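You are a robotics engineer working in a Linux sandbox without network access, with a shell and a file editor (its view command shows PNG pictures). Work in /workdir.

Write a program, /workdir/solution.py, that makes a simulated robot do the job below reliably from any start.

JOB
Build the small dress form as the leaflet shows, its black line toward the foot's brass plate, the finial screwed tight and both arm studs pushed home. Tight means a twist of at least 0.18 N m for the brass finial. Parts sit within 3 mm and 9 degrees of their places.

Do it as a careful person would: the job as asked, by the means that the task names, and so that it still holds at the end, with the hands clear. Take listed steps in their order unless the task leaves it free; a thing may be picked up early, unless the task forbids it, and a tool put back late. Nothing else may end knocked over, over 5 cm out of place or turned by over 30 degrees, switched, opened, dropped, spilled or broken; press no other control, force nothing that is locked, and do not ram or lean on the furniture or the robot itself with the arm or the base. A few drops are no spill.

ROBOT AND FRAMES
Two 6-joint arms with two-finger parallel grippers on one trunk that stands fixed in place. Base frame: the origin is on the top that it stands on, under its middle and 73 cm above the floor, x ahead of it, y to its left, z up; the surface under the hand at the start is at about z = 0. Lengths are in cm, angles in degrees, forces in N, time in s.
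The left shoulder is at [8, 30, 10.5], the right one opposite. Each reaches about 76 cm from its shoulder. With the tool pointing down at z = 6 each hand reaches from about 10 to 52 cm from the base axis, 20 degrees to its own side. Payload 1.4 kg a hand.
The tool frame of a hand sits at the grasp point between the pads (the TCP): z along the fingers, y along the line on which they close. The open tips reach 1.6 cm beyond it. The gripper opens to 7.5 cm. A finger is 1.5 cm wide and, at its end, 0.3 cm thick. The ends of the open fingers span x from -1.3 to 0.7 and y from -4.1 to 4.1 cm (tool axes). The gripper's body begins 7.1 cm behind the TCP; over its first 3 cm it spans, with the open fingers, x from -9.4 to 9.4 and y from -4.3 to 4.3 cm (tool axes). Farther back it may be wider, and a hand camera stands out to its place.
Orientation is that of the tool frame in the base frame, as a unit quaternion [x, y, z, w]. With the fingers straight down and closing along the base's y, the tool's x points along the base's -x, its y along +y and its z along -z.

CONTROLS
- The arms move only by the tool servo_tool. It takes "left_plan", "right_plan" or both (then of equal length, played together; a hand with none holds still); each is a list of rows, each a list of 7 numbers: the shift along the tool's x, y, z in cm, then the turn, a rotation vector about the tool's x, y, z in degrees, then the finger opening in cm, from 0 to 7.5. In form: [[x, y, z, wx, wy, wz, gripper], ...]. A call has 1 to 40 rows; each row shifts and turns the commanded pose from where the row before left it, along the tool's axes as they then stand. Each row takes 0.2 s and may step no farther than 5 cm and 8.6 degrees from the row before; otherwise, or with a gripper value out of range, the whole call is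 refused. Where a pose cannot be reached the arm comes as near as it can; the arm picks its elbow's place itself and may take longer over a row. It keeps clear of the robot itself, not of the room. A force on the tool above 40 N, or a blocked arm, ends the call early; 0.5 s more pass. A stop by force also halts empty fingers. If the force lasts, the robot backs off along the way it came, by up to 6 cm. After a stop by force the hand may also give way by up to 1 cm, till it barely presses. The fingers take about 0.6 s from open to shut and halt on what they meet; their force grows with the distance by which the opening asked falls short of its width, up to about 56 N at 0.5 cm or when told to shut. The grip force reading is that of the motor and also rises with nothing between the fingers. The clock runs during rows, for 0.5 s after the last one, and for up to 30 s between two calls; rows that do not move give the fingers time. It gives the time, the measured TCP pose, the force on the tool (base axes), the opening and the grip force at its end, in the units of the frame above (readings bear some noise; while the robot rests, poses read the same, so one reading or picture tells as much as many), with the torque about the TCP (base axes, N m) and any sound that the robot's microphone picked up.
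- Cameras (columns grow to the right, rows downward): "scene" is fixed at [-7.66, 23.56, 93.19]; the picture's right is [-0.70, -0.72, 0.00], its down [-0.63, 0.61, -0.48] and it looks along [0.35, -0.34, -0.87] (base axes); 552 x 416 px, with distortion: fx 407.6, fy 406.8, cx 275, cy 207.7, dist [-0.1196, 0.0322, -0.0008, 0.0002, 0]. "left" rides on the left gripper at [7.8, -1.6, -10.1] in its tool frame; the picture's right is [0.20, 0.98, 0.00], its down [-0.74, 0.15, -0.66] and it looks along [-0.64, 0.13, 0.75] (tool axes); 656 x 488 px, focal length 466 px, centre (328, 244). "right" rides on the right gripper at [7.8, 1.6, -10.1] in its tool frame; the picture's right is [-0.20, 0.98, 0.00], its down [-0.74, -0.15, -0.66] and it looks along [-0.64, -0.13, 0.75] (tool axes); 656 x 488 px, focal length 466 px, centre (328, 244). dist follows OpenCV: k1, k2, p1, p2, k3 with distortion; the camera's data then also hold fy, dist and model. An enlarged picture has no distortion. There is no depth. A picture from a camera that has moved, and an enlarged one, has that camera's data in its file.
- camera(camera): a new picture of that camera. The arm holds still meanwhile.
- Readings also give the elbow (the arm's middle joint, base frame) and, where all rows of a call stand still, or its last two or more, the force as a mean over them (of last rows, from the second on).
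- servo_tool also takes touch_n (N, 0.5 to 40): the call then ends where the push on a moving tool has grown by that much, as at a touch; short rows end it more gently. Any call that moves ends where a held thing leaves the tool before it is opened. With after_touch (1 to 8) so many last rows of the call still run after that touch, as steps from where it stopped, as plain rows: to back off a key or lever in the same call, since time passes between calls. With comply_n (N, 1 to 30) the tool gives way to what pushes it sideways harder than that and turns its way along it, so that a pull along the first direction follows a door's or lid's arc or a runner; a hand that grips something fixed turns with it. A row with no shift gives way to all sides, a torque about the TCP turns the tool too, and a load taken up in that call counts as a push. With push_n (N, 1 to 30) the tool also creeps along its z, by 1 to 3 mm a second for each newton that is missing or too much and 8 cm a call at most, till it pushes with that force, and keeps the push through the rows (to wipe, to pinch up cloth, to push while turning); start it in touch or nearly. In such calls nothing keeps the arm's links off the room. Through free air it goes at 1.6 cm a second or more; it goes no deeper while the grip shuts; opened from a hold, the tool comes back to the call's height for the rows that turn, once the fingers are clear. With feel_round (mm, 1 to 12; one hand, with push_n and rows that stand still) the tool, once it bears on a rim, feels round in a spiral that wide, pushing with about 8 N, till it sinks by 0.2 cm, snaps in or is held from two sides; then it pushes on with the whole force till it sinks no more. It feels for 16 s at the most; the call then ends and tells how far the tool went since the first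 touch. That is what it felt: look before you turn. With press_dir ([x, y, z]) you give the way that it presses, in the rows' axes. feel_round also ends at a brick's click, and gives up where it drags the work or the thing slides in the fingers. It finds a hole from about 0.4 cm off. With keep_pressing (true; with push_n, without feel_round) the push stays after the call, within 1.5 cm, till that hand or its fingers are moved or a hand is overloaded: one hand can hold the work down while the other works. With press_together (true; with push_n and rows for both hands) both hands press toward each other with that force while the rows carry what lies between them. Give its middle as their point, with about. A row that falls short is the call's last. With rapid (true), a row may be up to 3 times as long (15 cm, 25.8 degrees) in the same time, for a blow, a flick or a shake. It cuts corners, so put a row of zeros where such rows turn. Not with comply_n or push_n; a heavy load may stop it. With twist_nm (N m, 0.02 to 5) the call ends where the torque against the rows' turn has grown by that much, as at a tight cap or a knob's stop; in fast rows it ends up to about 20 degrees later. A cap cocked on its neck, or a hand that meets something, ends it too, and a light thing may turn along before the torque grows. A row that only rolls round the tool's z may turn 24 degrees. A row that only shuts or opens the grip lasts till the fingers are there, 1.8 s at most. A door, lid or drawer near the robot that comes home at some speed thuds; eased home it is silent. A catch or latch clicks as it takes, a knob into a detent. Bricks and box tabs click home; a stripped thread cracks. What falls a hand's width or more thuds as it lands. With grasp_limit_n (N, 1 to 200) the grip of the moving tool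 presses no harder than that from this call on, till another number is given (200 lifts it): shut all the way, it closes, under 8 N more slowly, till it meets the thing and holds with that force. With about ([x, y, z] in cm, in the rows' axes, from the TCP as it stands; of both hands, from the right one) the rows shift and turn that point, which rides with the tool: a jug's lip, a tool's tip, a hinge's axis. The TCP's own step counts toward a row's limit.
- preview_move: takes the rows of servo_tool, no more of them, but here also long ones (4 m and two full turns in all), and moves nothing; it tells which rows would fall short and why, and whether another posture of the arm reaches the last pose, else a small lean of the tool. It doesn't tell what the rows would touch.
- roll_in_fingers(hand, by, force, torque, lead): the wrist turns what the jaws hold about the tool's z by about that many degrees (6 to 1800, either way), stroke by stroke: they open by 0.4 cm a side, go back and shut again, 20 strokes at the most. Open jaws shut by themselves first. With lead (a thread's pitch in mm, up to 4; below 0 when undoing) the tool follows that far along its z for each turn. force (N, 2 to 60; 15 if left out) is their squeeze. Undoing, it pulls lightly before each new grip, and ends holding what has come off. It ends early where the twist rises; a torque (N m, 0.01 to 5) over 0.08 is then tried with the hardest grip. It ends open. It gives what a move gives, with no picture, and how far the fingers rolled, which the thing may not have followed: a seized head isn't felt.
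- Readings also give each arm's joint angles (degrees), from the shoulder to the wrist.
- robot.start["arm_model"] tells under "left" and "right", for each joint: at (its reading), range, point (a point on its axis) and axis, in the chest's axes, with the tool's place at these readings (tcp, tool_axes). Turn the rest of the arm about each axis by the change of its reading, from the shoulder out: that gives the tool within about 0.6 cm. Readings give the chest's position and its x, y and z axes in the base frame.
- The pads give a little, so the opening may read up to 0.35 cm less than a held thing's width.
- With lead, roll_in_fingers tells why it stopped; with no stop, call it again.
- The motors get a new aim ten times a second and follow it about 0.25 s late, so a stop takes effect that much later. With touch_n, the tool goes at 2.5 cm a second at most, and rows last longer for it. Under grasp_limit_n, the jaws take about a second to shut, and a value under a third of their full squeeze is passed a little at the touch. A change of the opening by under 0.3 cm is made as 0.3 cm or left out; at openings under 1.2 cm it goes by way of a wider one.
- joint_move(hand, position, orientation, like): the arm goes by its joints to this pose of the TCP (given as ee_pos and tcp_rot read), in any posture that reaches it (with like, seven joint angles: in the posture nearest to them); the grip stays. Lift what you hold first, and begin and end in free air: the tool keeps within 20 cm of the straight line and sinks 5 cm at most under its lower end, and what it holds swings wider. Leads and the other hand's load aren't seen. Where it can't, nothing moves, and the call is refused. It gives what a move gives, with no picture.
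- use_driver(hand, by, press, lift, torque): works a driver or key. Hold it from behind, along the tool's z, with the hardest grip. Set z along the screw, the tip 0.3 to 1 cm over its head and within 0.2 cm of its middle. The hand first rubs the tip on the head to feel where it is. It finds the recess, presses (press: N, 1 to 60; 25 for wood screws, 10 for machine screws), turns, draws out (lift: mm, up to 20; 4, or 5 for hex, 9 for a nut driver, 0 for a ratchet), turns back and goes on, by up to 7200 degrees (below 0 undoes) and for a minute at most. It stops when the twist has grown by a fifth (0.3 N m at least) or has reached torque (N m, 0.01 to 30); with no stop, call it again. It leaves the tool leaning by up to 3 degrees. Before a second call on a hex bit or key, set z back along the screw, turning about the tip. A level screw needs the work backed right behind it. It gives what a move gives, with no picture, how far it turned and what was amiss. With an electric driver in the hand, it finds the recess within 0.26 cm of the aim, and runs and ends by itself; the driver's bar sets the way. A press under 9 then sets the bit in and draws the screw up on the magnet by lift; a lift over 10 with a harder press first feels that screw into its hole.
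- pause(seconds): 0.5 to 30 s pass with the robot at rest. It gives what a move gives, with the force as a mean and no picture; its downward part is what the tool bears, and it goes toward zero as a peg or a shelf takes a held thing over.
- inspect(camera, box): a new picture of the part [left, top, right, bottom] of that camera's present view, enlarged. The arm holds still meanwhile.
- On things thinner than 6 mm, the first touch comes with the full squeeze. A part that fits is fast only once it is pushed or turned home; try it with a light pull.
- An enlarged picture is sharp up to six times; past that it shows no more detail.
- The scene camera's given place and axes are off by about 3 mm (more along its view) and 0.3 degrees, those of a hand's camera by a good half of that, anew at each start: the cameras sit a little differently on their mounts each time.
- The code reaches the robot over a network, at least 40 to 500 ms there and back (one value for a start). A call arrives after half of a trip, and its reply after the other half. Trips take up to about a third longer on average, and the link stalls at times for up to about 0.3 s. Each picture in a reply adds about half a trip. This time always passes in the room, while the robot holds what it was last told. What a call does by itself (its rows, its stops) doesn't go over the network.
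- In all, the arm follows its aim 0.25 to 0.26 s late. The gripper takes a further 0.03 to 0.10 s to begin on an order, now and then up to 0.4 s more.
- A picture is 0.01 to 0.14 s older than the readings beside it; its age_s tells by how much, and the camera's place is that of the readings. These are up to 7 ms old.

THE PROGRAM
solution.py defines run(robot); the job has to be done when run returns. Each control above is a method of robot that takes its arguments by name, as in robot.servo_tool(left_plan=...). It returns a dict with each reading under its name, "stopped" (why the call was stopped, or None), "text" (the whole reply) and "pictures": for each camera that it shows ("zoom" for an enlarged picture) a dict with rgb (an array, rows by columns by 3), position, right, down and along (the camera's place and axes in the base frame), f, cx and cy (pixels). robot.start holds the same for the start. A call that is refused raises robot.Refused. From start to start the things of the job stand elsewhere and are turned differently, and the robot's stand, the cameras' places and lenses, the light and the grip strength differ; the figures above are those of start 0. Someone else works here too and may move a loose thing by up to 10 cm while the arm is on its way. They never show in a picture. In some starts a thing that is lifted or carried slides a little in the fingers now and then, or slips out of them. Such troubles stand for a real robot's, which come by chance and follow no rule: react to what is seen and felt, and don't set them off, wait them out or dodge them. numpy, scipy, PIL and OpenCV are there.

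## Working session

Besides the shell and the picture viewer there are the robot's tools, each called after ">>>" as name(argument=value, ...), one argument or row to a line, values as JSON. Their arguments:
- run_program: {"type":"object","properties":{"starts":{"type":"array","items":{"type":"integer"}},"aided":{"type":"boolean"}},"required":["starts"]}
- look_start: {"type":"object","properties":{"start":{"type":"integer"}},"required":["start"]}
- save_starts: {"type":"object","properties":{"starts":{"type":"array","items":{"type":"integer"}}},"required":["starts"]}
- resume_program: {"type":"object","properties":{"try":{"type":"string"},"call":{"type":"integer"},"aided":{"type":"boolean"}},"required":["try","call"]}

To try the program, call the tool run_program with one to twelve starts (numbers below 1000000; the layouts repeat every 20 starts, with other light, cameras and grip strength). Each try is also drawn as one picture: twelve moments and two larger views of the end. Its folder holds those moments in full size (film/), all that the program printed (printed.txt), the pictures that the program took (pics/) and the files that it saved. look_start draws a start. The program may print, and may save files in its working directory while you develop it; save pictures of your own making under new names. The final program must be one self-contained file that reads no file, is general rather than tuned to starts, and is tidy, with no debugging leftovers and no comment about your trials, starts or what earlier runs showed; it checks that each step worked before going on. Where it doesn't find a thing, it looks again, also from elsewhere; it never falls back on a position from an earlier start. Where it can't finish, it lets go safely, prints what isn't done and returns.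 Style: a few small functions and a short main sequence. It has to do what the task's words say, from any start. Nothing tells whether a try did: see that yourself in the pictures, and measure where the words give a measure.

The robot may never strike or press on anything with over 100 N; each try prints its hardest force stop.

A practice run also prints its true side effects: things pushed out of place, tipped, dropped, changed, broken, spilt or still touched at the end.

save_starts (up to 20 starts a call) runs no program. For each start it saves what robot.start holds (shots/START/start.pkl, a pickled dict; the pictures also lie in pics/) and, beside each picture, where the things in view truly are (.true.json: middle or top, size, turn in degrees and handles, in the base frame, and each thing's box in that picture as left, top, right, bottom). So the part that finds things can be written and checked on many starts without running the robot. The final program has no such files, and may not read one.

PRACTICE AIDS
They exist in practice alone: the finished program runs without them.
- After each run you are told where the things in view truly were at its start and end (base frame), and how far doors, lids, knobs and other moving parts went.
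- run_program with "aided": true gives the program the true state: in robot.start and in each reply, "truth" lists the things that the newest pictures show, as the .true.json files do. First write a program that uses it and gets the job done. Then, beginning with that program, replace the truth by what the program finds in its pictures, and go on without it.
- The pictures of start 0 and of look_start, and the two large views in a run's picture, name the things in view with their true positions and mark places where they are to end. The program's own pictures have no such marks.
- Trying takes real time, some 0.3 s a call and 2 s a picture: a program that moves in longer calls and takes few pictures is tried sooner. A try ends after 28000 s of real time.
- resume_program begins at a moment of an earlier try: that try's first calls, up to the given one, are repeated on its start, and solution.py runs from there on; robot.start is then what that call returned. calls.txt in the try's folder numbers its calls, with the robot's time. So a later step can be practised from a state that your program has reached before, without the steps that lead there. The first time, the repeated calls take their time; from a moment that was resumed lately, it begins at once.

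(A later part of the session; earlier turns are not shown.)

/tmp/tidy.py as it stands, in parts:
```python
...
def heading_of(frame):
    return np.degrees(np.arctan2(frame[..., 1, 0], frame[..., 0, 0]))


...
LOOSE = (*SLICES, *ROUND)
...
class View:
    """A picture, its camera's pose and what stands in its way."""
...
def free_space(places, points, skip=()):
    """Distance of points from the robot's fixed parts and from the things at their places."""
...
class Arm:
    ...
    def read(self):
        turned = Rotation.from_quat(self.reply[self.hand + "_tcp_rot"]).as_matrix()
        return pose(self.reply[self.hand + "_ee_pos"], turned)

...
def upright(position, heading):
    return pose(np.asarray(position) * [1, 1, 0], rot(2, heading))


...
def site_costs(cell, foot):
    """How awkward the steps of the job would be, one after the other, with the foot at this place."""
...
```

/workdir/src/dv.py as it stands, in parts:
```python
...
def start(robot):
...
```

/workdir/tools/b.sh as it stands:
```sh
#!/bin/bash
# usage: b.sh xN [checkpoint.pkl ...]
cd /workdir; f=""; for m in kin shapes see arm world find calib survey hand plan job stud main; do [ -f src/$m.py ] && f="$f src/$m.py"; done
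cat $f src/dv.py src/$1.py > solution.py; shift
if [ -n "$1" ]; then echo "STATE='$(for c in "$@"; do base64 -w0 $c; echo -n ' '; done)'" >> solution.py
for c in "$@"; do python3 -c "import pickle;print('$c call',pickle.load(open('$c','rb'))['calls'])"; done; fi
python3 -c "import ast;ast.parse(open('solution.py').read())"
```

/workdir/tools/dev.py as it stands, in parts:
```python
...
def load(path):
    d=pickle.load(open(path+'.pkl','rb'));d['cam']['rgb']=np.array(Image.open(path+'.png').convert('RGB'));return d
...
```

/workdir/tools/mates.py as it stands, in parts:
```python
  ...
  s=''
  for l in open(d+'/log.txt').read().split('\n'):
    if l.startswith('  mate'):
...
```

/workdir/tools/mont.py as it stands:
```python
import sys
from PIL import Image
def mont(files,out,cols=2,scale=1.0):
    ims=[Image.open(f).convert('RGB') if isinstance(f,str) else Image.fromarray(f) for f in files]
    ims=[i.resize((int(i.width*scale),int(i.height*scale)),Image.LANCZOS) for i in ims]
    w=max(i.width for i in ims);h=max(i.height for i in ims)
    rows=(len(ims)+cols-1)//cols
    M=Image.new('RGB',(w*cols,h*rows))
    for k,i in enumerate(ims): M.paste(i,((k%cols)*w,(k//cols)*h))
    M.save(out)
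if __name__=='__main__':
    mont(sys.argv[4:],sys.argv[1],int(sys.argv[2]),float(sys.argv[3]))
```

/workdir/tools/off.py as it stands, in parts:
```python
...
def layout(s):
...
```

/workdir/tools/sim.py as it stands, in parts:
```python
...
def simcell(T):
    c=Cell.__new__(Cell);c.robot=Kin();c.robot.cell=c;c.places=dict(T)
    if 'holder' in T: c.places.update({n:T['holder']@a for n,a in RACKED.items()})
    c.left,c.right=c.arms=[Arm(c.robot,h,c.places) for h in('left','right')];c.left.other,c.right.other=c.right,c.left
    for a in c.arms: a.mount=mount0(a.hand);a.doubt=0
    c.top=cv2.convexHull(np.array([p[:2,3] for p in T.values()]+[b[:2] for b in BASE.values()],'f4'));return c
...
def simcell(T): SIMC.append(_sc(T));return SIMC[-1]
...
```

```bash
cd /workdir && python3 - <<'E'
import json
d=json.load(open('shots/10/pics/000_scene.true.json'))
print(type(d), list(d)[:5] if isinstance(d,dict) else len(d))
for t in (d if isinstance(d,list) else d.get('things',d)):
    print({k:t[k] for k in t if k in ('name','middle','top','size','turn')})
E
cat tools/sim.py; cat src/world.py; python3 tools/mont.py v/a.png 1 2 shots/10/pics/000_scene.png
```

```text
<class 'dict'> ['time_s', 'things']
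{'name': 'black foot', 'size': [13.6, 13.6, 3.4]}
{'name': 'column', 'size': [2.8, 2.8, 25.3]}
{'name': 'turned stem', 'size': [3.3, 3.3, 3.8]}
{'name': 'hem plate', 'size': [8.8, 5.8, 0.8]}
{'name': 'hip section', 'size': [8.7, 5.8, 3.6]}
{'name': 'waist section', 'size': [8.0, 5.3, 3.2]}
{'name': 'rib section', 'size': [7.2, 5.0, 2.0]}
{'name': 'bust section', 'size': [8.0, 5.6, 2.6]}
{'name': 'shoulder section', 'size': [8.0, 5.1, 3.4]}
{'name': 'neck section', 'size': [2.7, 2.7, 1.7]}
{'name': 'neck plate', 'size': [3.3, 3.3, 0.8]}
{'name': 'arm stud', 'size': [2.1, 2.1, 2.8]}
{'name': 'arm stud', 'size': [2.1, 2.1, 2.8]}
{'name': 'brass finial', 'size': [2.7, 2.7, 2.7]}
{'name': 'parts holder', 'size': [10.0, 12.0, 5.0]}
{'name': 'dress form leaflet', 'size': [42.0, 19.3, 26.5]}
exec(open('/workdir/tools/off.py').read())
os.makedirs('/tmp/simwd',exist_ok=True)
class Kin:
    class Refused(Exception): pass
    def __init__(s):
        s.T={h:forward(h,np.array([25 if h=='left' else -25,-50,120,10,0,0.])) for h in BASE};s.w=dict(left=7.5,right=7.5);s.t=0;s.start=s.reply();s.cell=None
    def reply(s):
        r=dict(stopped=None,text='',t=round(s.t))
        for h,T in s.T.items(): r.update({h+'_ee_pos':T[:3,3],h+'_tcp_rot':Rotation.from_matrix(T[:3,:3]).as_quat(),h+'_grip_width':s.w[h]})
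        return r
    def preview_move(s,**k): return dict(text='every row is in reach')
    def servo_tool(s,**k):
        for h in BASE:
            for r in k.get(h+'_plan',[]): s.T[h]=s.T[h]@pose(r[:3],turn(r[3:6]));s.t+=.2;s.w[h]=r[6] or (s.w[h] if getattr(s.cell,h).held or k.get("grasp_limit_n")==6 else max(s.w[h]-2.3,0))
        s.t+=1;return s.reply()
    def joint_move(s,**k): return s.reply()
def locate(arm,name): pass
def check_hold(arm): pass
def dev_preview(*a): pass
LOG=[]
def dev_log(*a,quiet=False): LOG.append(' '.join(map(fmt,a)))
def simcell(T):
    c=Cell.__new__(Cell);c.robot=Kin();c.robot.cell=c;c.places=dict(T)
    if 'holder' in T: c.places.update({n:T['holder']@a for n,a in RACKED.items()})
    c.left,c.right=c.arms=[Arm(c.robot,h,c.places) for h in('left','right')];c.left.other,c.right.other=c.right,c.left
    for a in c.arms: a.mount=mount0(a.hand);a.doubt=0
    c.top=cv2.convexHull(np.array([p[:2,3] for p in T.values()]+[b[:2] for b in BASE.values()],'f4'));return c
def dev_reply(a): pass
def line_up(arm,name,mouth): return mouth
def checkpoint(c,tag): pass
def simck(path,s=5):
    st=pickle.load(open(path,'rb'));c=simcell(layout(s));c.places.clear();c.places.update(st['cell'].pop('places'));c.__dict__.update(st['cell'])
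    for a,d in zip(c.arms,st['arms']): a.__dict__.update(d);c.robot.T[a.hand]=a.command;a.reply=st['reply']
    return c
class FV: eye=np.zeros(3)
def locate(arm,name):
    v=FV();v.eye=(arm.tool@arm.mount)[:3,3];return v
def line_vote(view,name,place): return 1 if place is SIMC[-1].places[name] else -1
SIMC=[];_sc=simcell
def simcell(T): SIMC.append(_sc(T));return SIMC[-1]
def line_up(arm,mouth): return mouth
def locate(arm,name,spread=None,e=None):
    v=FV();v.eye=(arm.tool@arm.mount)[:3,3];return v
def triangulate(*a): return np.eye(4)
def tie(*a): pass
def fit(views,mesh,guesses,*a,**k): return Fit(guesses[0]@up(-.4*(mesh in(MESHES['stud 1'],MESHES['stud 2']))),.8,1)
def dev_fit(*a): pass
def true_studs(c): pass
def keep_track(c): pass
def survey(c): pass
Arm.look=lambda a:None
LEAN=[0]
def lean_from_above(c):
    for a in c.arms: stand_aside(a,c.scene.eye,apply(c.places['foot'],[(0,0,27),(0,0,1)]))
    LEAN[0]+=1;return np.array([LEAN[0]%2,0,0.])
_rp=Kin.reply
def _reply(s):
    r=_rp(s);s.n=getattr(s,'n',0)+1
    for h in BASE:
        r[h+'_moment']=[0,0,.6];r[h+'_contact_force']=np.zeros(3)
        a=getattr(getattr(s,'cell',None),h,None)
        if a and a.held in STUDS and abs((a.aim@a.hold)[2,3]-21.08)>.9 and abs((a.aim@a.hold)[2,3]-21.08)<1.1: r[h+'_ee_pos']=r[h+'_ee_pos']-[0,0,(a.aim@a.hold)[2,3]-21.08]
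    return r
Kin.reply=_reply
def simrun(s):
    c=simcell(layout(s));c.holes=None;j=json.load(open(f'/workdir/shots/{s}/pics/000_scene.json'));c.scene=View(dict(pickle.load(open(f'/workdir/shots/{s}/start.pkl','rb'))['pictures']['scene']),c.blocked);LOG.clear();T=[]
    for title,step in STEPS.items():
        t=time.time()
        for k in range(3):
            try:
                if k: recover(c,Trouble())
                step[0](c,*step[1:]);break
            except Trouble as e:
                import traceback;print('  ',s,title,'FAIL',e,[f.name for f in traceback.extract_tb(e.__traceback__)[1:]])
        else: break
        T.append(round(time.time()-t))
    print(s,[l for l in LOG if l.startswith(('site','NO','drag','pin'))],'moves',' '.join(l.split()[1] for l in LOG if l.startswith('move')),'t',round(c.robot.t),'cpu',T[1:2],sum(T));return c
del STEPS['find the parts']
Arm.bent=lambda a,q,f:forward(a.hand,q)
def both_views(arm,side_on=False): return None,None
def bare_hole(v,h,l=0): return None
def look_over(c,n): return pitch_of(c.places[n])
_sc2=simcell
def simcell(T):
    c=_sc2(T);c.fallen=set();c.twists=[];c.holder_place=T.get('holder');return c
def line_up(arm,mouth,*e): return mouth
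def triangulate(*a,**k): return np.eye(4)
def undo_swing(arm,least): return False
def lean_from_sides(c): return None


# ---------------------------------------------------------------- the work cell

MAST = np.array([(-0.3 * max(z - 8, 0), 0, z, 5.5 if z < 9 else 3) for z in range(2, 66, 3)])
TABLE_CELLS = np.array([(x, y, 1.0) for x in range(2, 69, 6) for y in range(-66, 67, 6)
                        if 7 < np.hypot(x - 6, abs(y) - 30) < 64 and np.hypot(x, y) > 6])


class Cell:
    """The robot's arms, its scene camera and where the things are believed to be."""

    def __init__(self, robot):
        self.robot, self.places = robot, {}
        self.top, self.holder_place, self.fallen, self.twists = None, None, set(), []
        self.left, self.right = self.arms = [Arm(robot, hand, self.places) for hand in ("left", "right")]
        self.left.other, self.right.other = self.right, self.left
        self.scene = View(robot.camera(camera="scene")["pictures"]["scene"], self.blocked)

    def blocked(self, eye, points, skip):
        hidden = near_sight_lines(eye, points, MAST[:, :3], MAST[:, 3]).any(0)
        return hidden | self.left.hides(eye, points) | self.right.hides(eye, points) | behind_things(
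            self.places, eye, points, skip)

    def overview(self, points, zoom=5):
        """One large scene picture, put together from enlarged tiles round the points at one exposure."""
        wide = View(self.robot.camera(camera="scene")["pictures"]["scene"], self.blocked)
        size, view = np.array(wide.rgb.shape[1::-1]), copy(wide)
        view.f, view.centre, view.bend = zoom * view.f, 0.56 * zoom * size, (0, 0)
        view.rgb = np.zeros((*(2 * view.centre[::-1]).astype(int), 3), np.uint8)
        around = (points[:, None] + [(x, y, z) for x in (-6, 6) for y in (-6, 6) for z in (-1, 3)]).reshape(-1, 3)
        for tile in np.unique(wide.project(around[wide.frames(around)]) // (size / zoom), axis=0):
            corners = np.clip([tile * size / zoom - 9, (tile + 1) * size / zoom + 9], 0, size).astype(int)
            part = View(self.robot.inspect(camera="scene", box=corners.ravel().tolist())["pictures"]["zoom"])
            pixels = RANDOM.uniform(0.1, 0.9, (2000, 2)) * size
            before = sample(wide.rgb, wide.project(part.on_level(pixels, 0)))
            gain = np.median((before + 1.0) / (sample(part.rgb, pixels) + 1.0), 0)
            ratio = view.f / part.f
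            cv2.warpAffine((part.rgb * gain).clip(0, 255).astype(np.uint8),
                           np.c_[ratio * np.eye(2), view.centre - ratio * part.centre],
                           view.rgb.shape[1::-1], view.rgb, borderMode=cv2.BORDER_TRANSPARENT)
        return view


def rise(arm):
    """Straight up from the start pose with narrow fingers, as tall things may stand close by."""
    arm.opening, start, azimuth = 1.0, arm.aim, arm.posture[0]
    pivot, tilts, legs = apply(start, [0.6, 0, -8])[0], np.arange(0, 60, 0.5), []
    for height in range(2, 21, 2):
        swings = rot(2, azimuth) @ rot(1, -tilts) @ rot(2, -azimuth)
        tools = pose(pivot + [0, 0, height], swings) @ pose(-pivot) @ start
        legs.append((tools[np.argmax(arm.joints(tools)[1] > 2)], 0, 1))
    arm.go(*legs)


def stand_aside(arm, eye, points):
    """Take a high posture that hides few of the points from the eye."""
    outward = 1 if arm.hand == "left" else -1
    postures = np.array([(outward * yaw, *bends, 0, 0) for yaw in range(0, 136, 15)
                         for bends in ((-72, 150, 5), (-45, 105, 15), (-20, 110, 60), (20, 70, 70), (45, 75, 0))], float)
    postures = postures[arm.room(postures) > 3]
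    hidden = [arm.hides(eye, points, q).sum() + np.abs(q - arm.posture).max() / 100 for q in postures]
    if hidden:
        arm.travel(arm.tool_at(postures[np.argmin(hidden)]))


def rest(arm):
    """Fold an arm back, out of the other one's way."""
    outward = 1 if arm.hand == "left" else -1
    postures = np.array([(outward * yaw, -50, 120, 10, 0, 0) for yaw in (25, 45, 5, 70, -10, 100, 125)], float)
    posture = postures[np.argmax(arm.room(postures, alone=True) > 4)]
    if np.abs(posture - arm.posture).max() > 5:
        arm.travel(arm.tool_at(posture))
```

View /workdir/v/a.png

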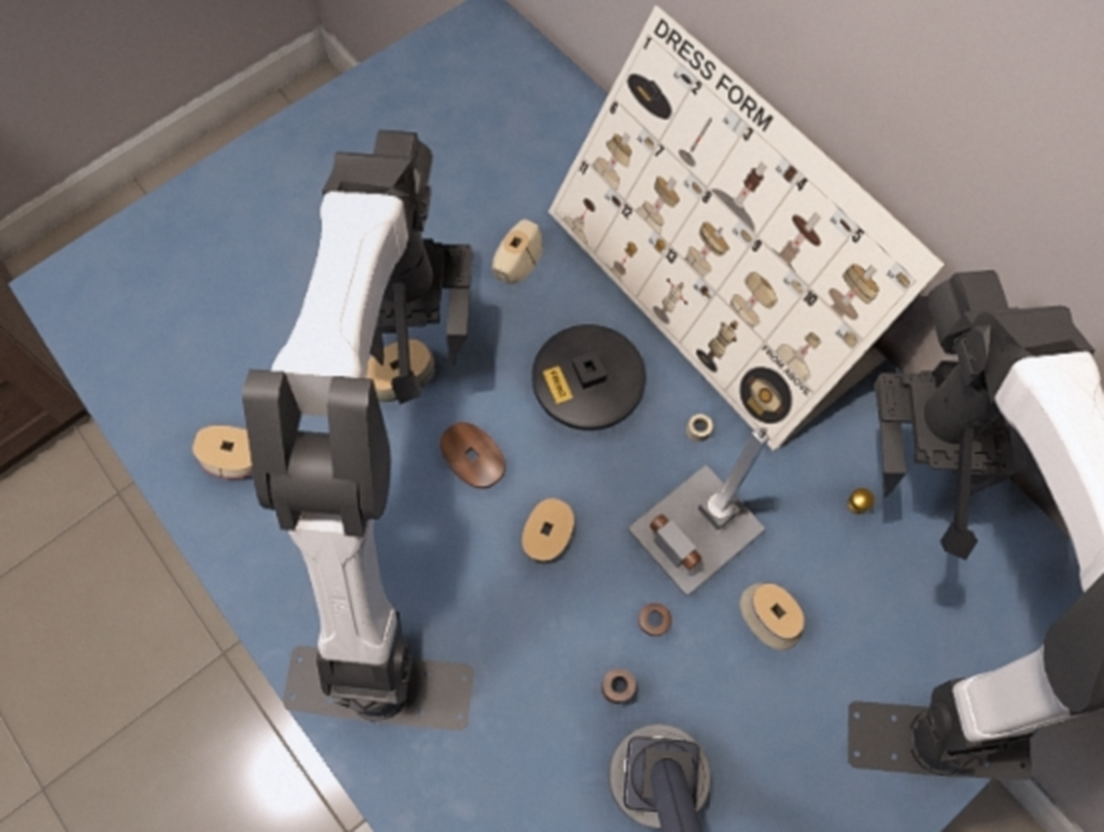

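```bash
cd /workdir && tools/b.sh x0 >/dev/null; cat > /tmp/site10.py <<'E'
exec(open('/workdir/tools/sim.py').read())
s=10
c=simcell(layout(s));c.scene=View(dict(pickle.load(open(f'/workdir/shots/{s}/start.pkl','rb'))['pictures']['scene']),c.blocked)
for n,p in c.places.items(): print(n,p[:2,3].round(1),round(heading_of(p)))
res=[]
t=time.time()
for x in range(12,43,2):
  for y in range(-22,23,2):
    if free_space(c.places,np.array([x,y,0.]),("foot",*LOOSE))<7.4: continue
    fs=free_space(c.places,np.array([x,y,0.]),("foot",*LOOSE))
    for h in range(48,139,6):
        site=upright((x,y,0),h);L=[]
        for k in site_costs(c,site):
            L.append(k)
            if sum(L)>13: break
        else: res.append((sum(L),x,y,h,fs,np.round(L,1)))
print(time.time()-t)
for r in sorted(res,key=lambda r:r[0])[:30]: print(round(r[0],2),*r[1:4],round(float(r[4]),1),r[5])
site=upright((26,2,0),84);del c.places['holder']
print(np.round(list(site_costs(c,site)),1)) if 0 else None
E
timeout 560 python3 -u /tmp/site10.py
```

```text
foot [44.3 10.8] -153
column [29.  -4.9] -135
stem [8.6 4.7] -72
hem plate [33.1 23.3] 47
hip [42.4 33.3] -53
waist [ 17.8 -11.5] 42
rib [24.8 13.7] -18
bust [30.3 51.4] -95
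shoulder [60.3 21.2] -22
neck [39.  -2.6] 108
neck plate [16.3  1.2] -1
finial [ 31.7 -21.3] -42
holder [26.9 -2.8] -135
leaflet [58.9 -3.6] -136
stud 1 [23.9 -0.4] 45
stud 2 [24.5  0.2] -135
50.668440103530884
6.94 14 4 120 7.9 [2.2 0.2 0.2 0.1 0.2 0.2 0.4 0.7 2.3 0.5 0. ]
7.7 14 4 114 7.9 [2.  0.2 0.9 0.1 0.2 0.2 0.3 0.7 2.3 0.9 0. ]
7.89 16 6 108 7.9 [2.7 0.2 0.9 0.1 0.2 0.2 0.4 0.7 2.2 0.5 0. ]
7.92 14 4 96 7.9 [1.8 0.2 0.2 0.1 0.2 0.2 0.3 0.7 2.3 2.  0. ]
7.98 16 6 102 7.9 [2.4 0.2 0.3 0.1 0.2 0.2 0.4 0.7 2.2 1.3 0. ]
8.1 14 6 102 9.3 [2.7 0.2 0.2 0.1 0.2 0.2 0.3 0.7 2.2 1.3 0. ]
8.12 14 6 108 9.3 [2.7 0.2 0.5 0.1 0.2 0.2 0.3 0.7 2.2 1.  0. ]
8.52 14 4 126 7.9 [2.5 0.4 0.3 0.1 0.2 0.2 0.5 0.7 2.3 1.2 0. ]
8.65 12 6 102 7.9 [2.7 0.2 0.5 0.1 0.2 0.2 0.3 0.7 2.2 1.6 0. ]
8.71 16 6 114 7.9 [2.5 0.2 1.6 0.1 0.2 0.2 0.3 0.7 2.2 0.9 0. ]
8.74 14 6 114 9.3 [2.8 0.2 1.2 0.1 0.2 0.2 0.4 0.7 2.2 0.8 0. ]
8.74 14 4 90 7.9 [2.1 0.2 0.2 0.1 0.2 0.2 0.3 0.7 2.3 2.5 0. ]
8.88 16 6 120 7.9 [2.8 0.2 1.7 0.1 0.2 0.2 0.4 0.7 2.2 0.5 0. ]
8.96 12 6 108 7.9 [3.2 0.2 0.3 0.1 0.2 0.2 0.4 0.7 2.2 1.5 0. ]
9.24 14 6 96 9.3 [2.6 0.2 0.2 0.1 0.2 0.2 0.4 0.7 2.2 2.6 0. ]
9.3 30 14 126 9.8 [3.2 0.3 0.2 0.2 0.2 0.2 0.4 1.8 1.9 0.9 0. ]
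9.32 16 6 126 7.9 [3.2 0.3 1.  0.1 0.2 0.2 0.5 0.7 2.2 0.9 0. ]
9.69 34 16 132 13.5 [4.2 0.2 0.2 0.1 0.2 1.2 0.5 0.7 1.9 0.5 0. ]
9.71 16 6 96 7.9 [2.5 0.2 0.2 0.1 0.2 0.2 0.4 0.7 2.2 3.1 0. ]
9.78 18 8 108 7.9 [3.1 0.3 1.3 0.1 0.2 0.2 0.4 0.7 2.1 1.4 0. ]
9.78 32 14 126 10.7 [3.5 0.3 0.2 0.1 0.2 0.5 0.4 1.9 1.9 0.8 0. ]
9.88 32 16 132 12.5 [3.9 0.2 0.2 0.2 0.2 1.3 0.5 1.  1.9 0.6 0. ]
10.0 32 -18 48 8.4 [4.1 0.5 0.4 0.2 0.2 0.1 0.5 0.7 1.9 1.5 0. ]
10.05 34 16 126 13.5 [3.8 0.6 0.5 0.2 0.2 0.2 0.5 0.7 1.9 1.7 0. ]
10.1 34 18 132 15.2 [4.4 0.4 0.3 0.1 0.2 0.2 0.5 0.7 1.9 1.3 0. ]
10.18 30 14 132 9.8 [3.6 0.2 0.2 0.2 0.3 1.2 0.5 1.8 1.9 0.5 0. ]
10.2 36 18 132 16.3 [4.7 0.4 0.3 0.1 0.2 0.2 0.5 0.7 1.9 1.2 0. ]
10.32 14 6 120 9.3 [3.4 0.3 1.8 0.1 0.2 0.2 0.4 0.7 2.2 1.  0. ]
10.34 32 16 126 12.5 [3.5 0.6 0.5 0.2 0.2 0.2 0.5 1.1 1.9 1.7 0. ]
10.56 28 14 126 9.2 [3.9 0.4 0.3 0.2 0.4 0.2 0.5 1.8 1.9 1.1 0. ]
```

```bash
cd /workdir; grep -h "^TROUBLE" runs/063*/log.txt runs/065*/log.txt -H | sed 's/runs\///; s/\/log.txt//' | cut -c1-200
```

```text
063_start200:TROUBLE 1 160 344.60 the hem plate is not where it was < place_foot bring take close_on locate
063_start201:TROUBLE 1 247 423.40 the stem is not where it was < thread fetch bring take close_on locate
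063_start201:TROUBLE 2 2081 2492.30 the right hand cannot press on the form's side < fit_stud press_studs face_hole
063_start205:TROUBLE 1 516 837.70 left arm: stopped in row 31 (left hand): the held thing left the tool; the commanded pose is now the measured one < thread fetch bring set_down travel play
063_start208:TROUBLE 1 289 472.10 the hem plate is not where it was < thread fetch take close_on locate
063_start210:TROUBLE 1 2015 3142.10 right arm: stopped in row 1 (right hand): the force on the tool passed its limit at 42 N (the readings are from after the stop); the commanded pose is now the measu
063_start210:TROUBLE 2 2047 3182.80 right arm: stopped in row 8 (right hand): the force on the tool passed its limit at 82 N (the readings are from after the stop); the commanded pose is now the measu
063_start210:TROUBLE 3 2209 3402.40 the stud 2 is not where it was < fit_stud start_stud fetch take draw_out
063_start210:TROUBLE 4 2369 3699.10 the foot is not where it was < fit_stud start_stud follow_foot locate
063_start210:TROUBLE 5 2492 3934.50 the left arm cannot reach along that line < fit_stud start_stud work_in go course
063_start210:TROUBLE 6 2567 4050.80 the left arm cannot reach along that line < fit_stud start_stud go course
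063_start210:TROUBLE 7 2841 4562.30 stud 2 does not go into its hole < fit_stud start_stud
063_start210:TROUBLE 8 3121 5067.30 stud 2 does not go into its hole < fit_stud start_stud
063_start211:TROUBLE 1 1879 2540.60 stud 1 is held the wrong way for its hole < fit_stud start_stud
063_start213:TROUBLE 1 996 1368.00 right arm: stopped in row 9 (right hand): the held thing left the tool; the commanded pose is now the measured one < start_finial fetch bring take go play
063_start213:TROUBLE 2 1029 1423.80 no way to take the finial < stand_up bring next_move
063_start213:TROUBLE 3 1038 1435.10 no way to take the finial < stand_up bring next_move
063_start213:TROUBLE 4 1047 1447.50 no way to take the finial < stand_up bring next_move
063_start213:TROUBLE 5 1132 1562.90 left arm: stopped in row 6 (left hand): the held thing left the tool; the commanded pose is now the measured one < stand_up bring set_down go play
063_start213:TROUBLE 6 1151 1586.90 left arm: stopped in row 6 (left hand): the held thing left the tool; the commanded pose is now the measured one < recover put_aside set_down go play
063_start213:TROUBLE 7 1901 2448.80 the right arm cannot go that way < fit_stud start_stud work_in go play
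063_start213:TROUBLE 8 1928 2481.80 the stud 1 is not where it was < recover put_aside set_down locate
063_start213:TROUBLE 9 2059 3051.30 cannot find the stud 1 < recover find_again
063_start213:TROUBLE 10 2068 3060.50 the stud 1 is not where it was < stand_up look_over
063_start213:TROUBLE 11 2196 3535.60 cannot find the stud 1 < recover find_again
063_start214:TROUBLE 1 301 447.10 the hem plate is not where it was < thread fetch take close_on locate
063_start216:TROUBLE 1 414 755.60 the hip is not where it was < thread fetch bring take close_on locate
063_start219:TROUBLE 1 238 366.40 left arm: stopped in row 1 (left hand): the held thing left the tool; the commanded pose is now the measured one < set_column join mate settle play
063_start219:TROUBLE 2 376 629.80 cannot find the column < recover find_again
063_start219:TROUBLE 3 385 636.80 the column is not where it was < stand_up look_over
063_start219:TROUBLE 4 519 885.00 cannot find the column < recover find_again
065_start220:TROUBLE 1 325 506.80 the column is not where it was < set_column2 set_column join line_up both_views look_at_load
065_start220:TROUBLE 2 432 586.20 cannot find the column < recover find_column
065_start220:TROUBLE 3 445 609.90 the column is not where it was < set_column2 set_column fetch take close_on look_down_at locate
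065_start220:TROUBLE 4 548 683.50 cannot find the column < recover find_column
065_start222:TROUBLE 1 437 676.40 the hem plate is not where it was < thread fetch take close_on locate
065_start224:TROUBLE 1 281 530.40 the column is not where it was < set_column2 set_column join line_up both_views look_at_load
065_start224:TROUBLE 2 417 704.40 the column is not where it was < set_column2 set_column fetch take close_on locate
065_start224:TROUBLE 3 586 945.70 the column is not where it was < set_column2 set_column fetch bring take close_on locate
065_start224:TROUBLE 4 761 1188.30 the column is not where it was < set_column2 set_column fetch bring take close_on locate
065_start224:TROUBLE 5 936 1430.50 the column is not where it was < set_column2 set_column fetch bring take close_on locate
065_start224:TROUBLE 6 1105 1647.30 cannot find the column < recover find_column
065_start226:TROUBLE 1 211 358.20 the column is not where it was < set_column2 set_column join line_up both_views look_at_load
065_start227:TROUBLE 1 327 662.90 the column is not where it was < set_column2 set_column join line_up both_views look_at_load
065_start227:TROUBLE 2 752 1287.80 the hip is not where it was < thread fetch take close_on locate
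065_start227:TROUBLE 3 2145 3242.90 something holds the right hand off < fit_stud start_stud settle
065_start229:TROUBLE 1 241 399.40 the stem is not where it was < thread fetch take close_on locate
065_start229:TROUBLE 2 688 945.70 the rib is not where it was < thread fetch bring drag locate
065_start229:TROUBLE 3 951 1256.60 left arm: stopped in row 5 (left hand): the held thing left the tool; the commanded pose is now the measured one < thread fetch bring set_down travel play
065_start230:TROUBLE 1 171 266.80 the foot is not where it was < place_foot bring take close_on locate
065_start230:TROUBLE 2 2319 2879.60 the left arm cannot reach along that line < fit_stud start_stud go course
065_start230:TROUBLE 3 2334 2901.00 left arm: stopped in row 4 (left hand): the held thing left the tool; the commanded pose is now the measured one < recover put_aside set_down go play
065_start230:TROUBLE 4 2461 3261.10 cannot find the stud 2 < recover find_again
065_start230:TROUBLE 5 2475 3304.20 the stud 2 is not where it was < stand_up look_over
065_start230:TROUBLE 6 2611 3690.00 cannot find the stud 2 < recover find_again
065_start231:TROUBLE 1 1995 2428.00 the stud 1 is not where it was < fit_stud press_studs face_hole sight_stud
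065_start231:TROUBLE 2 2031 2543.30 the stud 1 is not where it was < stand_up look_over
065_start231:TROUBLE 3 2082 2626.10 the left arm does not reach there < stand_up bring set_down travel
065_start231:TROUBLE 4 2139 2683.20 the left arm does not reach there < stand_up bring set_down travel
065_start231:TROUBLE 5 2171 2708.60 the stud 1 is not where it was < stand_up look_over
065_start232:TROUBLE 1 246 446.60 the column is not where it was < set_column2 set_column join line_up both_views look_at_load
065_start232:TROUBLE 2 274 468.60 no way to take the column < set_column2 set_column fetch bring next_move
065_start232:TROUBLE 3 280 484.20 no way to take the column < set_column2 set_column fetch bring next_move
065_start232:TROUBLE 4 286 490.90 no way to take the column < set_column2 set_column fetch bring next_move
065_start232:TROUBLE 5 292 497.80 no way to take the column < set_column2 set_column fetch bring next_move
065_start232:TROUBLE 6 298 504.50 no way to take the column < set_column2 set_column fetch bring next_move
065_start232:TROUBLE 7 304 511.40 no way to take the column < set_column2 set_column fetch bring next_move
065_start232:TROUBLE 8 310 518.10 no way to take the column < set_column2 set_column fetch bring next_move
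065_start233:TROUBLE 1 204 311.20 the column is not where it was < set_column2 set_column join line_up both_views look_at_load
065_start239:TROUBLE 1 262 493.30 the column is not where it was < set_column2 set_column join line_up both_views look_at_load
```

```bash
cd /workdir && cat src/arm.py
```

```text
# ---------------------------------------------------------------- free space

# Upright blocks that bound each thing: middle x, y, half length, half width, corner radius, bottom, top.
BLOCKS = {
    "foot": [(0, 0, 6.8, 6.8, 6.8, 0, 1.4), (0, 0, 1.7, 1.5, 0, 0, 3.4)],
    "column": [(0, 0, 0.7, 0.5, 0, 0, 25.3), (0, 0, 1.4, 1.4, 1.4, 2, 2.4)],
    "holder": [(0, 0, 5, 6, 0, 0, 0.8), (0, 3, 1.7, 1.5, 0, 0, 2.9), (0, -3.8, 2, 1, 0, 0, 5)],
    "stem": [(0, 0, 1.65, 1.65, 1.65, 0, 3.8)],
    "hem plate": [(0, 0, 4.4, 2.9, 2.7, 0, 0.8)],
    "hip": [(0, 0.2, 4.35, 2.9, 2.7, 0, 3.6)],
    "waist": [(0, 0, 4, 2.65, 2.5, 0, 3.2)],
    "rib": [(0, -0.2, 3.6, 2.5, 2.4, 0, 2)],
    "bust": [(0, -0.4, 4, 2.85, 2.5, 0, 2.6)],
    "shoulder": [(0, 0, 4, 2.55, 2.3, 0, 2.4), (0, 0, 2.5, 1.7, 1.6, 0, 3.4)],
    "neck": [(0, 0, 1.45, 1.45, 1.45, 0, 1.7)],
    "neck plate": [(0, 0, 1.7, 1.7, 1.7, 0, 0.8)],
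    "finial": [(0, 0, 1.35, 1.35, 1.35, 0, 2.7)],
    "stud 1": [(0, 0, 1.05, 1.05, 1.05, 1.6, 2.85), (0, 0, 0.35, 0.35, 0.35, 0, 1.6)],
    "stud 2": [(0, 0, 1.05, 1.05, 1.05, 1.6, 2.85), (0, 0, 0.35, 0.35, 0.35, 0, 1.6)],
}
ROBOT_BLOCKS = [(0, 0, 5.5, 5.5, 5.5, 0, 14), (-8, 0, 10, 3.5, 3.5, 0, 90),
                (6.4, 30, 6, 6, 6, 0, 14.2), (6.4, -30, 6, 6, 6, 0, 14.2),
                (5, 30, 4.7, 11, 2, 0, 6.2), (5, -30, 4.7, 11, 2, 0, 6.2)]
# Balls that fill a finger (y from its pad outward) and the gripper's body: x, y, z, radius.
FINGER_BALLS = np.array([
    (-0.1, 0.1, 1.0, 0.6), (-0.1, 0.1, 0, 0.7), (-1.2, 0.1, 0, 0.6), (-0.2, 0.2, -1.4, 0.8), (-2.1, 0.2, -1.4, 0.7),
    (-0.4, 0.6, -3, 1.0), (-3.0, 0.6, -3, 1.0), (-0.7, 1.2, -5.3, 1.4), (-3, 1.2, -5.3, 1.4), (-5.5, 1.2, -5.3, 1.4),
    (-8.2, 1.2, -6.6, 1.5), (-0.7, 1.2, -8, 1.5), (-4.4, 1.2, -8, 1.5), (-8.2, 1.2, -8.5, 1.5)])
BODY_BALLS = np.array([(x, y, -8.8, 1.8) for x in (-1, -4.4, -7.8) for y in (-2.8, 0, 2.8)] + [(-4.4, 0, -12.5, 3.4)])
TRAVEL_ROOM = 2.0
RANDOM = np.random.default_rng(0)


def hand_balls(hand, opening):
    side = 1 if hand == "right" else -1
    finger = FINGER_BALLS + [0, opening / 2, 0, 0]
    stalk = np.linspace((-1, 0.4 * side, -12.6, 0.8), (7, 1.6 * side, -11.4, 0.8), 5)
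    return np.vstack([finger, finger * [1, -1, 1, 1], BODY_BALLS, stalk, [(8.7, 1.8 * side, -11.1, 1.8)]])


def thing_balls(name):
    balls = []
    for x, y, a, b, corner, low, high in BLOCKS[name]:
        radius = min(b, (high - low) / 2)
        for z in np.linspace(low + radius, high - radius, int((high - low) / 2) + 1):
            middles = ring(z, a - radius, b - radius, 2 if corner else SQUARE)[::48 if a - radius < 0.3 else 3]
            balls += [(*middle, radius) for middle in middles + [x, y, 0]]
    return np.array(balls)


def link_balls(hand, q):
    """Middles of the balls that fill an arm's links; the first four are the upper arm's."""
    shoulder, elbow, wrist, root, _ = chain(hand, q)
    plane = rot(2, q[..., 0])
    knee = elbow + plane @ rot(1, q[..., 1:3].sum(-1)) @ [-6.0, 0, 3]
    motor = root + plane @ rot(1, q[..., 1:4].sum(-1)) @ [-5.5, 0, 0]
    upper = [shoulder + (elbow - shoulder) * t for t in (0.2, 0.45, 0.7, 1)]
    fore = [knee + (wrist - knee) * t for t in (0, 0.25, 0.5, 0.75, 1)]
    return np.stack(upper + fore + [root, motor], -2), np.array([4, 4, 4.5, 5.5, 6, 6, 6, 6, 6, 5, 5])


def block_distance(points, block):
    x, y, a, b, corner, low, high = block
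    dx, dy = np.abs(points[..., 0] - x) - a + corner, np.abs(points[..., 1] - y) - b + corner
    flat = np.hypot(np.maximum(dx, 0), np.maximum(dy, 0)) + np.minimum(np.maximum(dx, dy), 0) - corner
    dz = np.maximum(points[..., 2] - high, low - points[..., 2])
    return np.hypot(np.maximum(flat, 0), np.maximum(dz, 0)) + np.minimum(np.maximum(flat, dz), 0)


def leaflet_distance(points):
    """Distance from the leaning leaflet, from the wall behind it and from the far side of the aisle along the table."""
    x, y, z = np.moveaxis(points, -1, 0)
    board = np.maximum(block_distance(points, (0, 0, 21, 9.7, 0, 0, 26.5)), 0.495 * z - 0.869 * (y + 9.7))
    return np.min([board, 11 - 0.04 * np.abs(x) - y, y + 87], 0)


def free_space(places, points, skip=()):
    """Distance of points from the robot's fixed parts and from the things at their places."""
    room = np.min([block_distance(points, block) for block in ROBOT_BLOCKS], 0)
    for name, place in places.items():
        if name not in skip:
            local = (points - place[:3, 3]) @ place[:3, :3]
            near = [leaflet_distance(local)] if name == "leaflet" else [block_distance(local, b) for b in BLOCKS[name]]
            room = np.minimum(room, np.min(near, 0))
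    return room


# ---------------------------------------------------------------- arms

class Trouble(Exception):
    """A step did not work out."""


class OutOfReach(Trouble):
    """A move was not begun because the arm could not follow it."""


def tool_pose(position, heading, tilt, lean=0.0):
    """The tool with its fingers swung up from straight down by tilt, toward heading."""
    return pose(position, rot(2, heading) @ rot(0, lean) @ rot(1, 180 - np.asarray(tilt)))


class Arm:
    """One arm, moved in true tool poses. Its joints are springs, so a force is asked for as a bend of them."""

    GAINS = np.array([80.0, 80, 80, 10, 10, 10])
    FRICTION = np.array([0.7, 1.1, 1.5, 1.5, 1.4, 0.9])

    def __init__(self, robot, hand, places):
        self.robot, self.hand, self.places = robot, hand, places
        self.other = None
        self.reply = robot.start
        self.opening = self.width
        self.errors, self.doubt, self.leeway = np.zeros(9), 2.5, 0.0
        self.hazards, self.barred = [], []
        self.given_mount = self.mount = None
        self.held, self.hold, self.load, self.weight = None, None, {}, 0.0
        self.bias, self.force = np.zeros(6), np.zeros(6)
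        self.command = self.read
        self.posture = self.q

    @property
    def read(self):
        turned = Rotation.from_quat(self.reply[self.hand + "_tcp_rot"]).as_matrix()
        return pose(self.reply[self.hand + "_ee_pos"], turned)

    @property
    def q(self):
        return inverse(self.hand, self.read)[0]

    @property
    def tool(self):
        return self.tool_at(self.q)

    @property
    def aim(self):
        return self.tool_at(self.posture)

    @property
    def width(self):
        return self.reply[self.hand + "_grip_width"]

    def joints(self, tools):
        q, reach = inverse(self.hand, pose(-self.errors[6:]) @ tools)
        q = q - self.errors[:6]
        return q, np.minimum(reach, np.minimum(q - Q_LOW, Q_HIGH - q).min(-1))

    def tool_at(self, q, errors=None):
        """The true tool pose for joint readings; errors are the joints' zero errors and a shift of the base."""
        errors = self.errors if errors is None else errors
        return pose(errors[6:]) @ forward(self.hand, q + errors[:6])

    def hides(self, eye, points, q=None):
        middles, radii = self.balls(self.q if q is None else q)
        return near_sight_lines(eye, points, middles, radii + 0.7).any(0)

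    def screen(self):
        """A test for the sight lines that the hand and its load block as they stand now."""
        hand = Mesh([*finger_solids(self.width - 0.15), box(-4.3, 0, 5.2, 4.5, -15, -7)])
        load, local = {self.held: self.hold} if self.held else {}, inv(self.tool)

        def blocked(eye, points, skip):
            eye, points = apply(local, eye)[0], apply(local, points)
            return hand.hides(eye, points) | behind_things(load, eye, points, skip)

        return blocked

    def look(self):
        """A view through the hand's camera, with the joint readings that it was taken at."""
        view = View(self.robot.camera(camera=self.hand)["pictures"][self.hand])
        if self.mount is None:
            self.given_mount = self.mount = inv(self.read) @ view.camera
        view.q = inverse(self.hand, view.camera @ inv(self.given_mount))[0]
        view.camera = self.tool_at(view.q) @ self.mount
        screens = self.screen(), self.other.screen(), partial(behind_things, self.places)
        view.blocked = lambda *sight: np.any([screen(*sight) for screen in screens], 0)
        return view

    def balls(self, q, opening=None):
        """Middles and radii of balls that fill the links, the hand and its load."""
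        balls = hand_balls(self.hand, self.width if opening is None else opening)
        for name, at in self.load.items() if self.held else ():
            load = thing_balls(name)
            balls = np.vstack([balls, np.c_[apply(self.hold @ at, load[:, :3]), load[:, 3]]])
        links, radii = link_balls(self.hand, q)
        middles = np.concatenate([links + self.errors[6:], apply(self.tool_at(q), balls[:, :3])], -2)
        return middles, np.r_[radii, balls[:, 3]]

    def room(self, q, opening=None, skip=(), low=False, alone=False):
        """Least gap to anything for each posture; low lets the fingertips and the load reach the table."""
        points, radii = self.balls(q, opening)
        room = (free_space(self.places, points[:, 2:], skip) - radii[2:]).min(1) + self.leeway
        height = points[..., 2] - radii
        for x, y, top in self.hazards:
            room = np.minimum(room, (block_distance(points[:, 3:], (x, y, 3, 3, 0, 0, top)) - radii[3:]).min(1))
        for posture in self.barred:
            room = np.minimum(room, np.abs(q - posture).max(1) / 4 - 1)
        if low:
            height = height + 3.0 * (apply(inv(self.tool_at(q)), points)[..., 2] > -4.5)
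        own = np.linalg.norm(points[:, 11:, None] - points[:, None, :4], axis=-1) - radii[11:, None] - radii[:4]
        room = np.minimum(np.minimum(room, height.min(1)) - self.doubt, own.min((1, 2)) - 0.4)
        return room if alone else np.minimum(room, self.apart(q, self.other.q, opening) - 1.0)

    def apart(self, q, other_q, opening=None):
        """Gap to the other arm for each posture."""
        (points, radii), (others, sizes) = self.balls(q, opening), self.other.balls(other_q)
        return ((cdist(points.reshape(-1, 3), others) - sizes).min(1).reshape(points.shape[:2]) - radii).min(1)

    def fits(self, tools, room=0.5, spare=5.0, **how):
        """Which of the tool poses are in reach and clear of everything."""
        q, reach = self.joints(tools)
        good = reach > spare
        if good.any():
            good[good] = self.room(q[good], **how) > room
        return good

    def anchor(self):
        """Make the robot's commanded pose known again by sending it to where the arm stands."""
        self.posture = np.clip(self.q, Q_LOW + 1, Q_HIGH - 1)
        self.command = forward(self.hand, self.posture)
        quaternion = Rotation.from_matrix(self.command[:3, :3]).as_quat()
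        try:
            self.reply = self.robot.joint_move(hand=self.hand, position=self.command[:3, 3].tolist(),
                                               orientation=quaternion.tolist())
        except self.robot.Refused:
            self.command = self.read
        self.bias, self.force = np.zeros(6), np.zeros(6)

    def rows(self, commands):
        rows, last = [], self.command
        for command in commands:
            shift, angle = gap(last, command)
            count = int(max(shift / 4.9, angle / 8.4)) + 1
            for step in between(last, command, np.arange(1, count + 1) / count):
                row = inv(last) @ step
                rows.append(([*row[:3, 3].tolist(), *rotvec(row).tolist(), float(self.opening)], step))
                last = step
        return rows

    def play(self, commands, **options):
        rows = self.rows(commands)
        for first in range(0, len(rows), 40):
            plan, ends = zip(*rows[first:first + 40])
            plan = {self.hand + "_plan": list(plan)}
            preview = self.robot.preview_move(**plan)["text"]
            if "short" in preview:
                dev_log("PREVIEW", preview[:130], quiet=True)  #dev
                if "body" in preview:
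                    row = int(re.search(r"row (\d+)", preview)[1])
                    self.barred.append(inverse(self.hand, ends[row - 1])[0])
                self.anchor()
                raise OutOfReach(f"the {self.hand} arm cannot go that way")
            self.reply = self.other.reply = self.robot.servo_tool(**plan, **options)
            self.command = pose(ends[-1][:3, 3], turn(rotvec(ends[-1])))
            dev_reply(self)  #dev
            stopped, short = self.reply["stopped"], "short" in self.reply["text"]
            if stopped or short:
                self.anchor()
            if stopped or short and len(rows) > 1:
                raise Trouble(f"{self.hand} arm: {stopped or 'a move fell short'}")

    def bent(self, q, force):
        """The command that holds the arm at q while the tool bears its load and gives this force."""
        torque = jacobian(self.hand, q).T @ (force + [0, 0, self.weight, 0, 0, 0])
        return forward(self.hand, np.clip(q + self.bias + np.degrees(torque / self.GAINS), Q_LOW + 1, Q_HIGH - 1))

    def course(self, legs):
        commands = []
        for tool, force, count in legs:
            force = np.r_[force, np.zeros(6)][:6]
            shift, angle = gap(self.aim, tool)
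            shares = np.linspace(0, 1, max(count, int(shift / 2.5) + 1, int(angle / 6) + 1) + 1)[1:]
            q, reach = self.joints(between(self.aim, tool, shares))
            if reach.min() < -3:
                raise OutOfReach(f"the {self.hand} arm cannot reach along that line")
            commands += [self.bent(a, self.force + (force - self.force) * s) for a, s in zip(q, shares)]
            self.posture, self.force = q[-1], force
        return commands

    def go(self, *legs):
        """Move along straight legs, each a tool pose, the force to give there and the least number of rows."""
        self.play(self.course(legs))

    def settle(self, before, tool, within=0.12, tries=4):
        """Come in to a pose until the readings agree. Each joint comes from one side, so that its friction repeats."""
        self.go((before, 0, 3))
        q = self.joints(tool)[0]
        away = self.posture - q + np.sign(self.posture - q) * self.FRICTION
        self.posture, last = q, np.inf
        for attempt in range(tries):
            if attempt:
                self.trim()
            self.play([self.bent(q + share * away, self.force) for share in (0.7, 1, 1, 0.7, 0.45, 0.25, 0.1, 0)])
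            shift, angle = gap(tool, self.tool)
            dev_log("   settle", shift, angle, quiet=True)  #dev
            if shift < within and angle < 7 * within:
                return
            if shift > max(0.85, 0.7 * last):
                self.bias = np.zeros(6)
                self.go((before, 0, 3))
                raise Trouble(f"something holds the {self.hand} hand off")
            last = shift

    def trim(self):
        """Add to later commands what the joints have lagged behind this one."""
        self.bias = np.clip(self.bias + self.posture - self.q, -5, 5)

    def jaws(self, opening, force=200.0):
        if 0 < opening == self.opening:
            return
        self.opening = min(opening, 7.5)
        self.play([self.command], grasp_limit_n=force)

    def passable(self, a, b, ends, upright):
        q = np.linspace(a, b, int(np.abs(a - b).max() / 2.5) + 2)
        if self.held and (self.tool_at(q) @ self.hold @ np.r_[upright[0], 0])[:, 2].min() < upright[1]:
            return False
        need = np.min([room - 0.2 + 0.06 * np.abs(q - end).max(1) for end, room in ends], 0)
        need = np.minimum(need, TRAVEL_ROOM)
        return all((self.room(q[k::4]) > need[k::4]).all() for k in (1, 3, 2, 0) if k < len(q))

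    def route(self, goal, direct):
        """Postures that lead clear of everything from here to the goal, by two random trees."""
        start = self.posture
        ends = list(zip((start, goal), self.room(np.array([start, goal]))))
        if ends[1][1] < -1.1 - self.doubt:
            dev_log("goal blocked", self.hand, ends[1][1], goal)  #dev
            raise OutOfReach(f"something is in the {self.hand} arm's way")
        upright = None
        if self.held:
            up = (self.aim @ self.hold)[2, :3]
            last = (self.tool_at(goal) @ self.hold)[2, :3] @ up
            upright = up, min(last - 0.02, 0.98 if self.held in ("foot", "holder") else 0.8)
        if direct and self.passable(start, goal, ends, upright):
            return [start, goal]
        trees = [[start]], [[goal]]
        for attempt in range(60):
            q = start + (goal - start) * RANDOM.uniform(-0.2, 1.2, (30, 1)).clip(0, 1)
            jolt = RANDOM.normal(size=(30, 6)) * [15, 20, 20, 10, 5, 8] * min(0.6 + attempt / 12, 2.5)
            jolt[:, 3] -= jolt[:, 1] + jolt[:, 2]
            q = np.clip(q + jolt, Q_LOW + [4, 4, 36, 4, 12, 4], Q_HIGH - [4, 4, 4, 4, 12, 4])
            q = q[(self.room(q) > TRAVEL_ROOM) & (np.abs(self.joints(self.tool_at(q))[0] - q).max(1) < 1)]
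            for node in q[:8]:
                paths = []
                for tree in trees:
                    near = [tree[0]] + sorted(tree[1:], key=lambda path: np.linalg.norm(path[-1] - node))[:2]
                    path = next((p for p in near if self.passable(p[-1], node, ends, upright)), None)
                    if path:
                        tree.append(path + [node])
                        paths.append(path)
                if len(paths) == 2:
                    return paths[0] + [node] + paths[1][::-1]
        raise OutOfReach(f"no free way for the {self.hand} arm")

    def travel(self, tool, tries=3):
        """Go to a tool pose round whatever is in the way."""
        goal, reach = self.joints(tool)
        if reach < -1:
            raise OutOfReach(f"the {self.hand} arm does not reach there")
        way = self.route(goal, tries == 3)
        self.bias, self.force = np.zeros(6), np.zeros(6)
        commands = []
        for a, b in zip(way, way[1:]):
            poses = forward(self.hand, np.linspace(a, b, 11))
            shift, angle = gap(poses[:-1], poses[1:])
            count = int(10 * max(shift.max() / 4.2, angle.max() / 7.5) * (1.4 if self.held else 1)) + 3
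            pace = np.minimum(np.minimum(np.arange(1, count + 1), np.arange(count, 0, -1)), 3)
            commands += [self.bent(a + (b - a) * s, self.force) for s in np.cumsum(pace) / pace.sum()]
        self.posture = way[-1]
        try:
            self.play(commands + commands[-1:])
        except OutOfReach:
            dev_log("way", np.array(way), quiet=True)  #dev
            if tries == 1:
                raise
            self.travel(tool, tries - 1)
```

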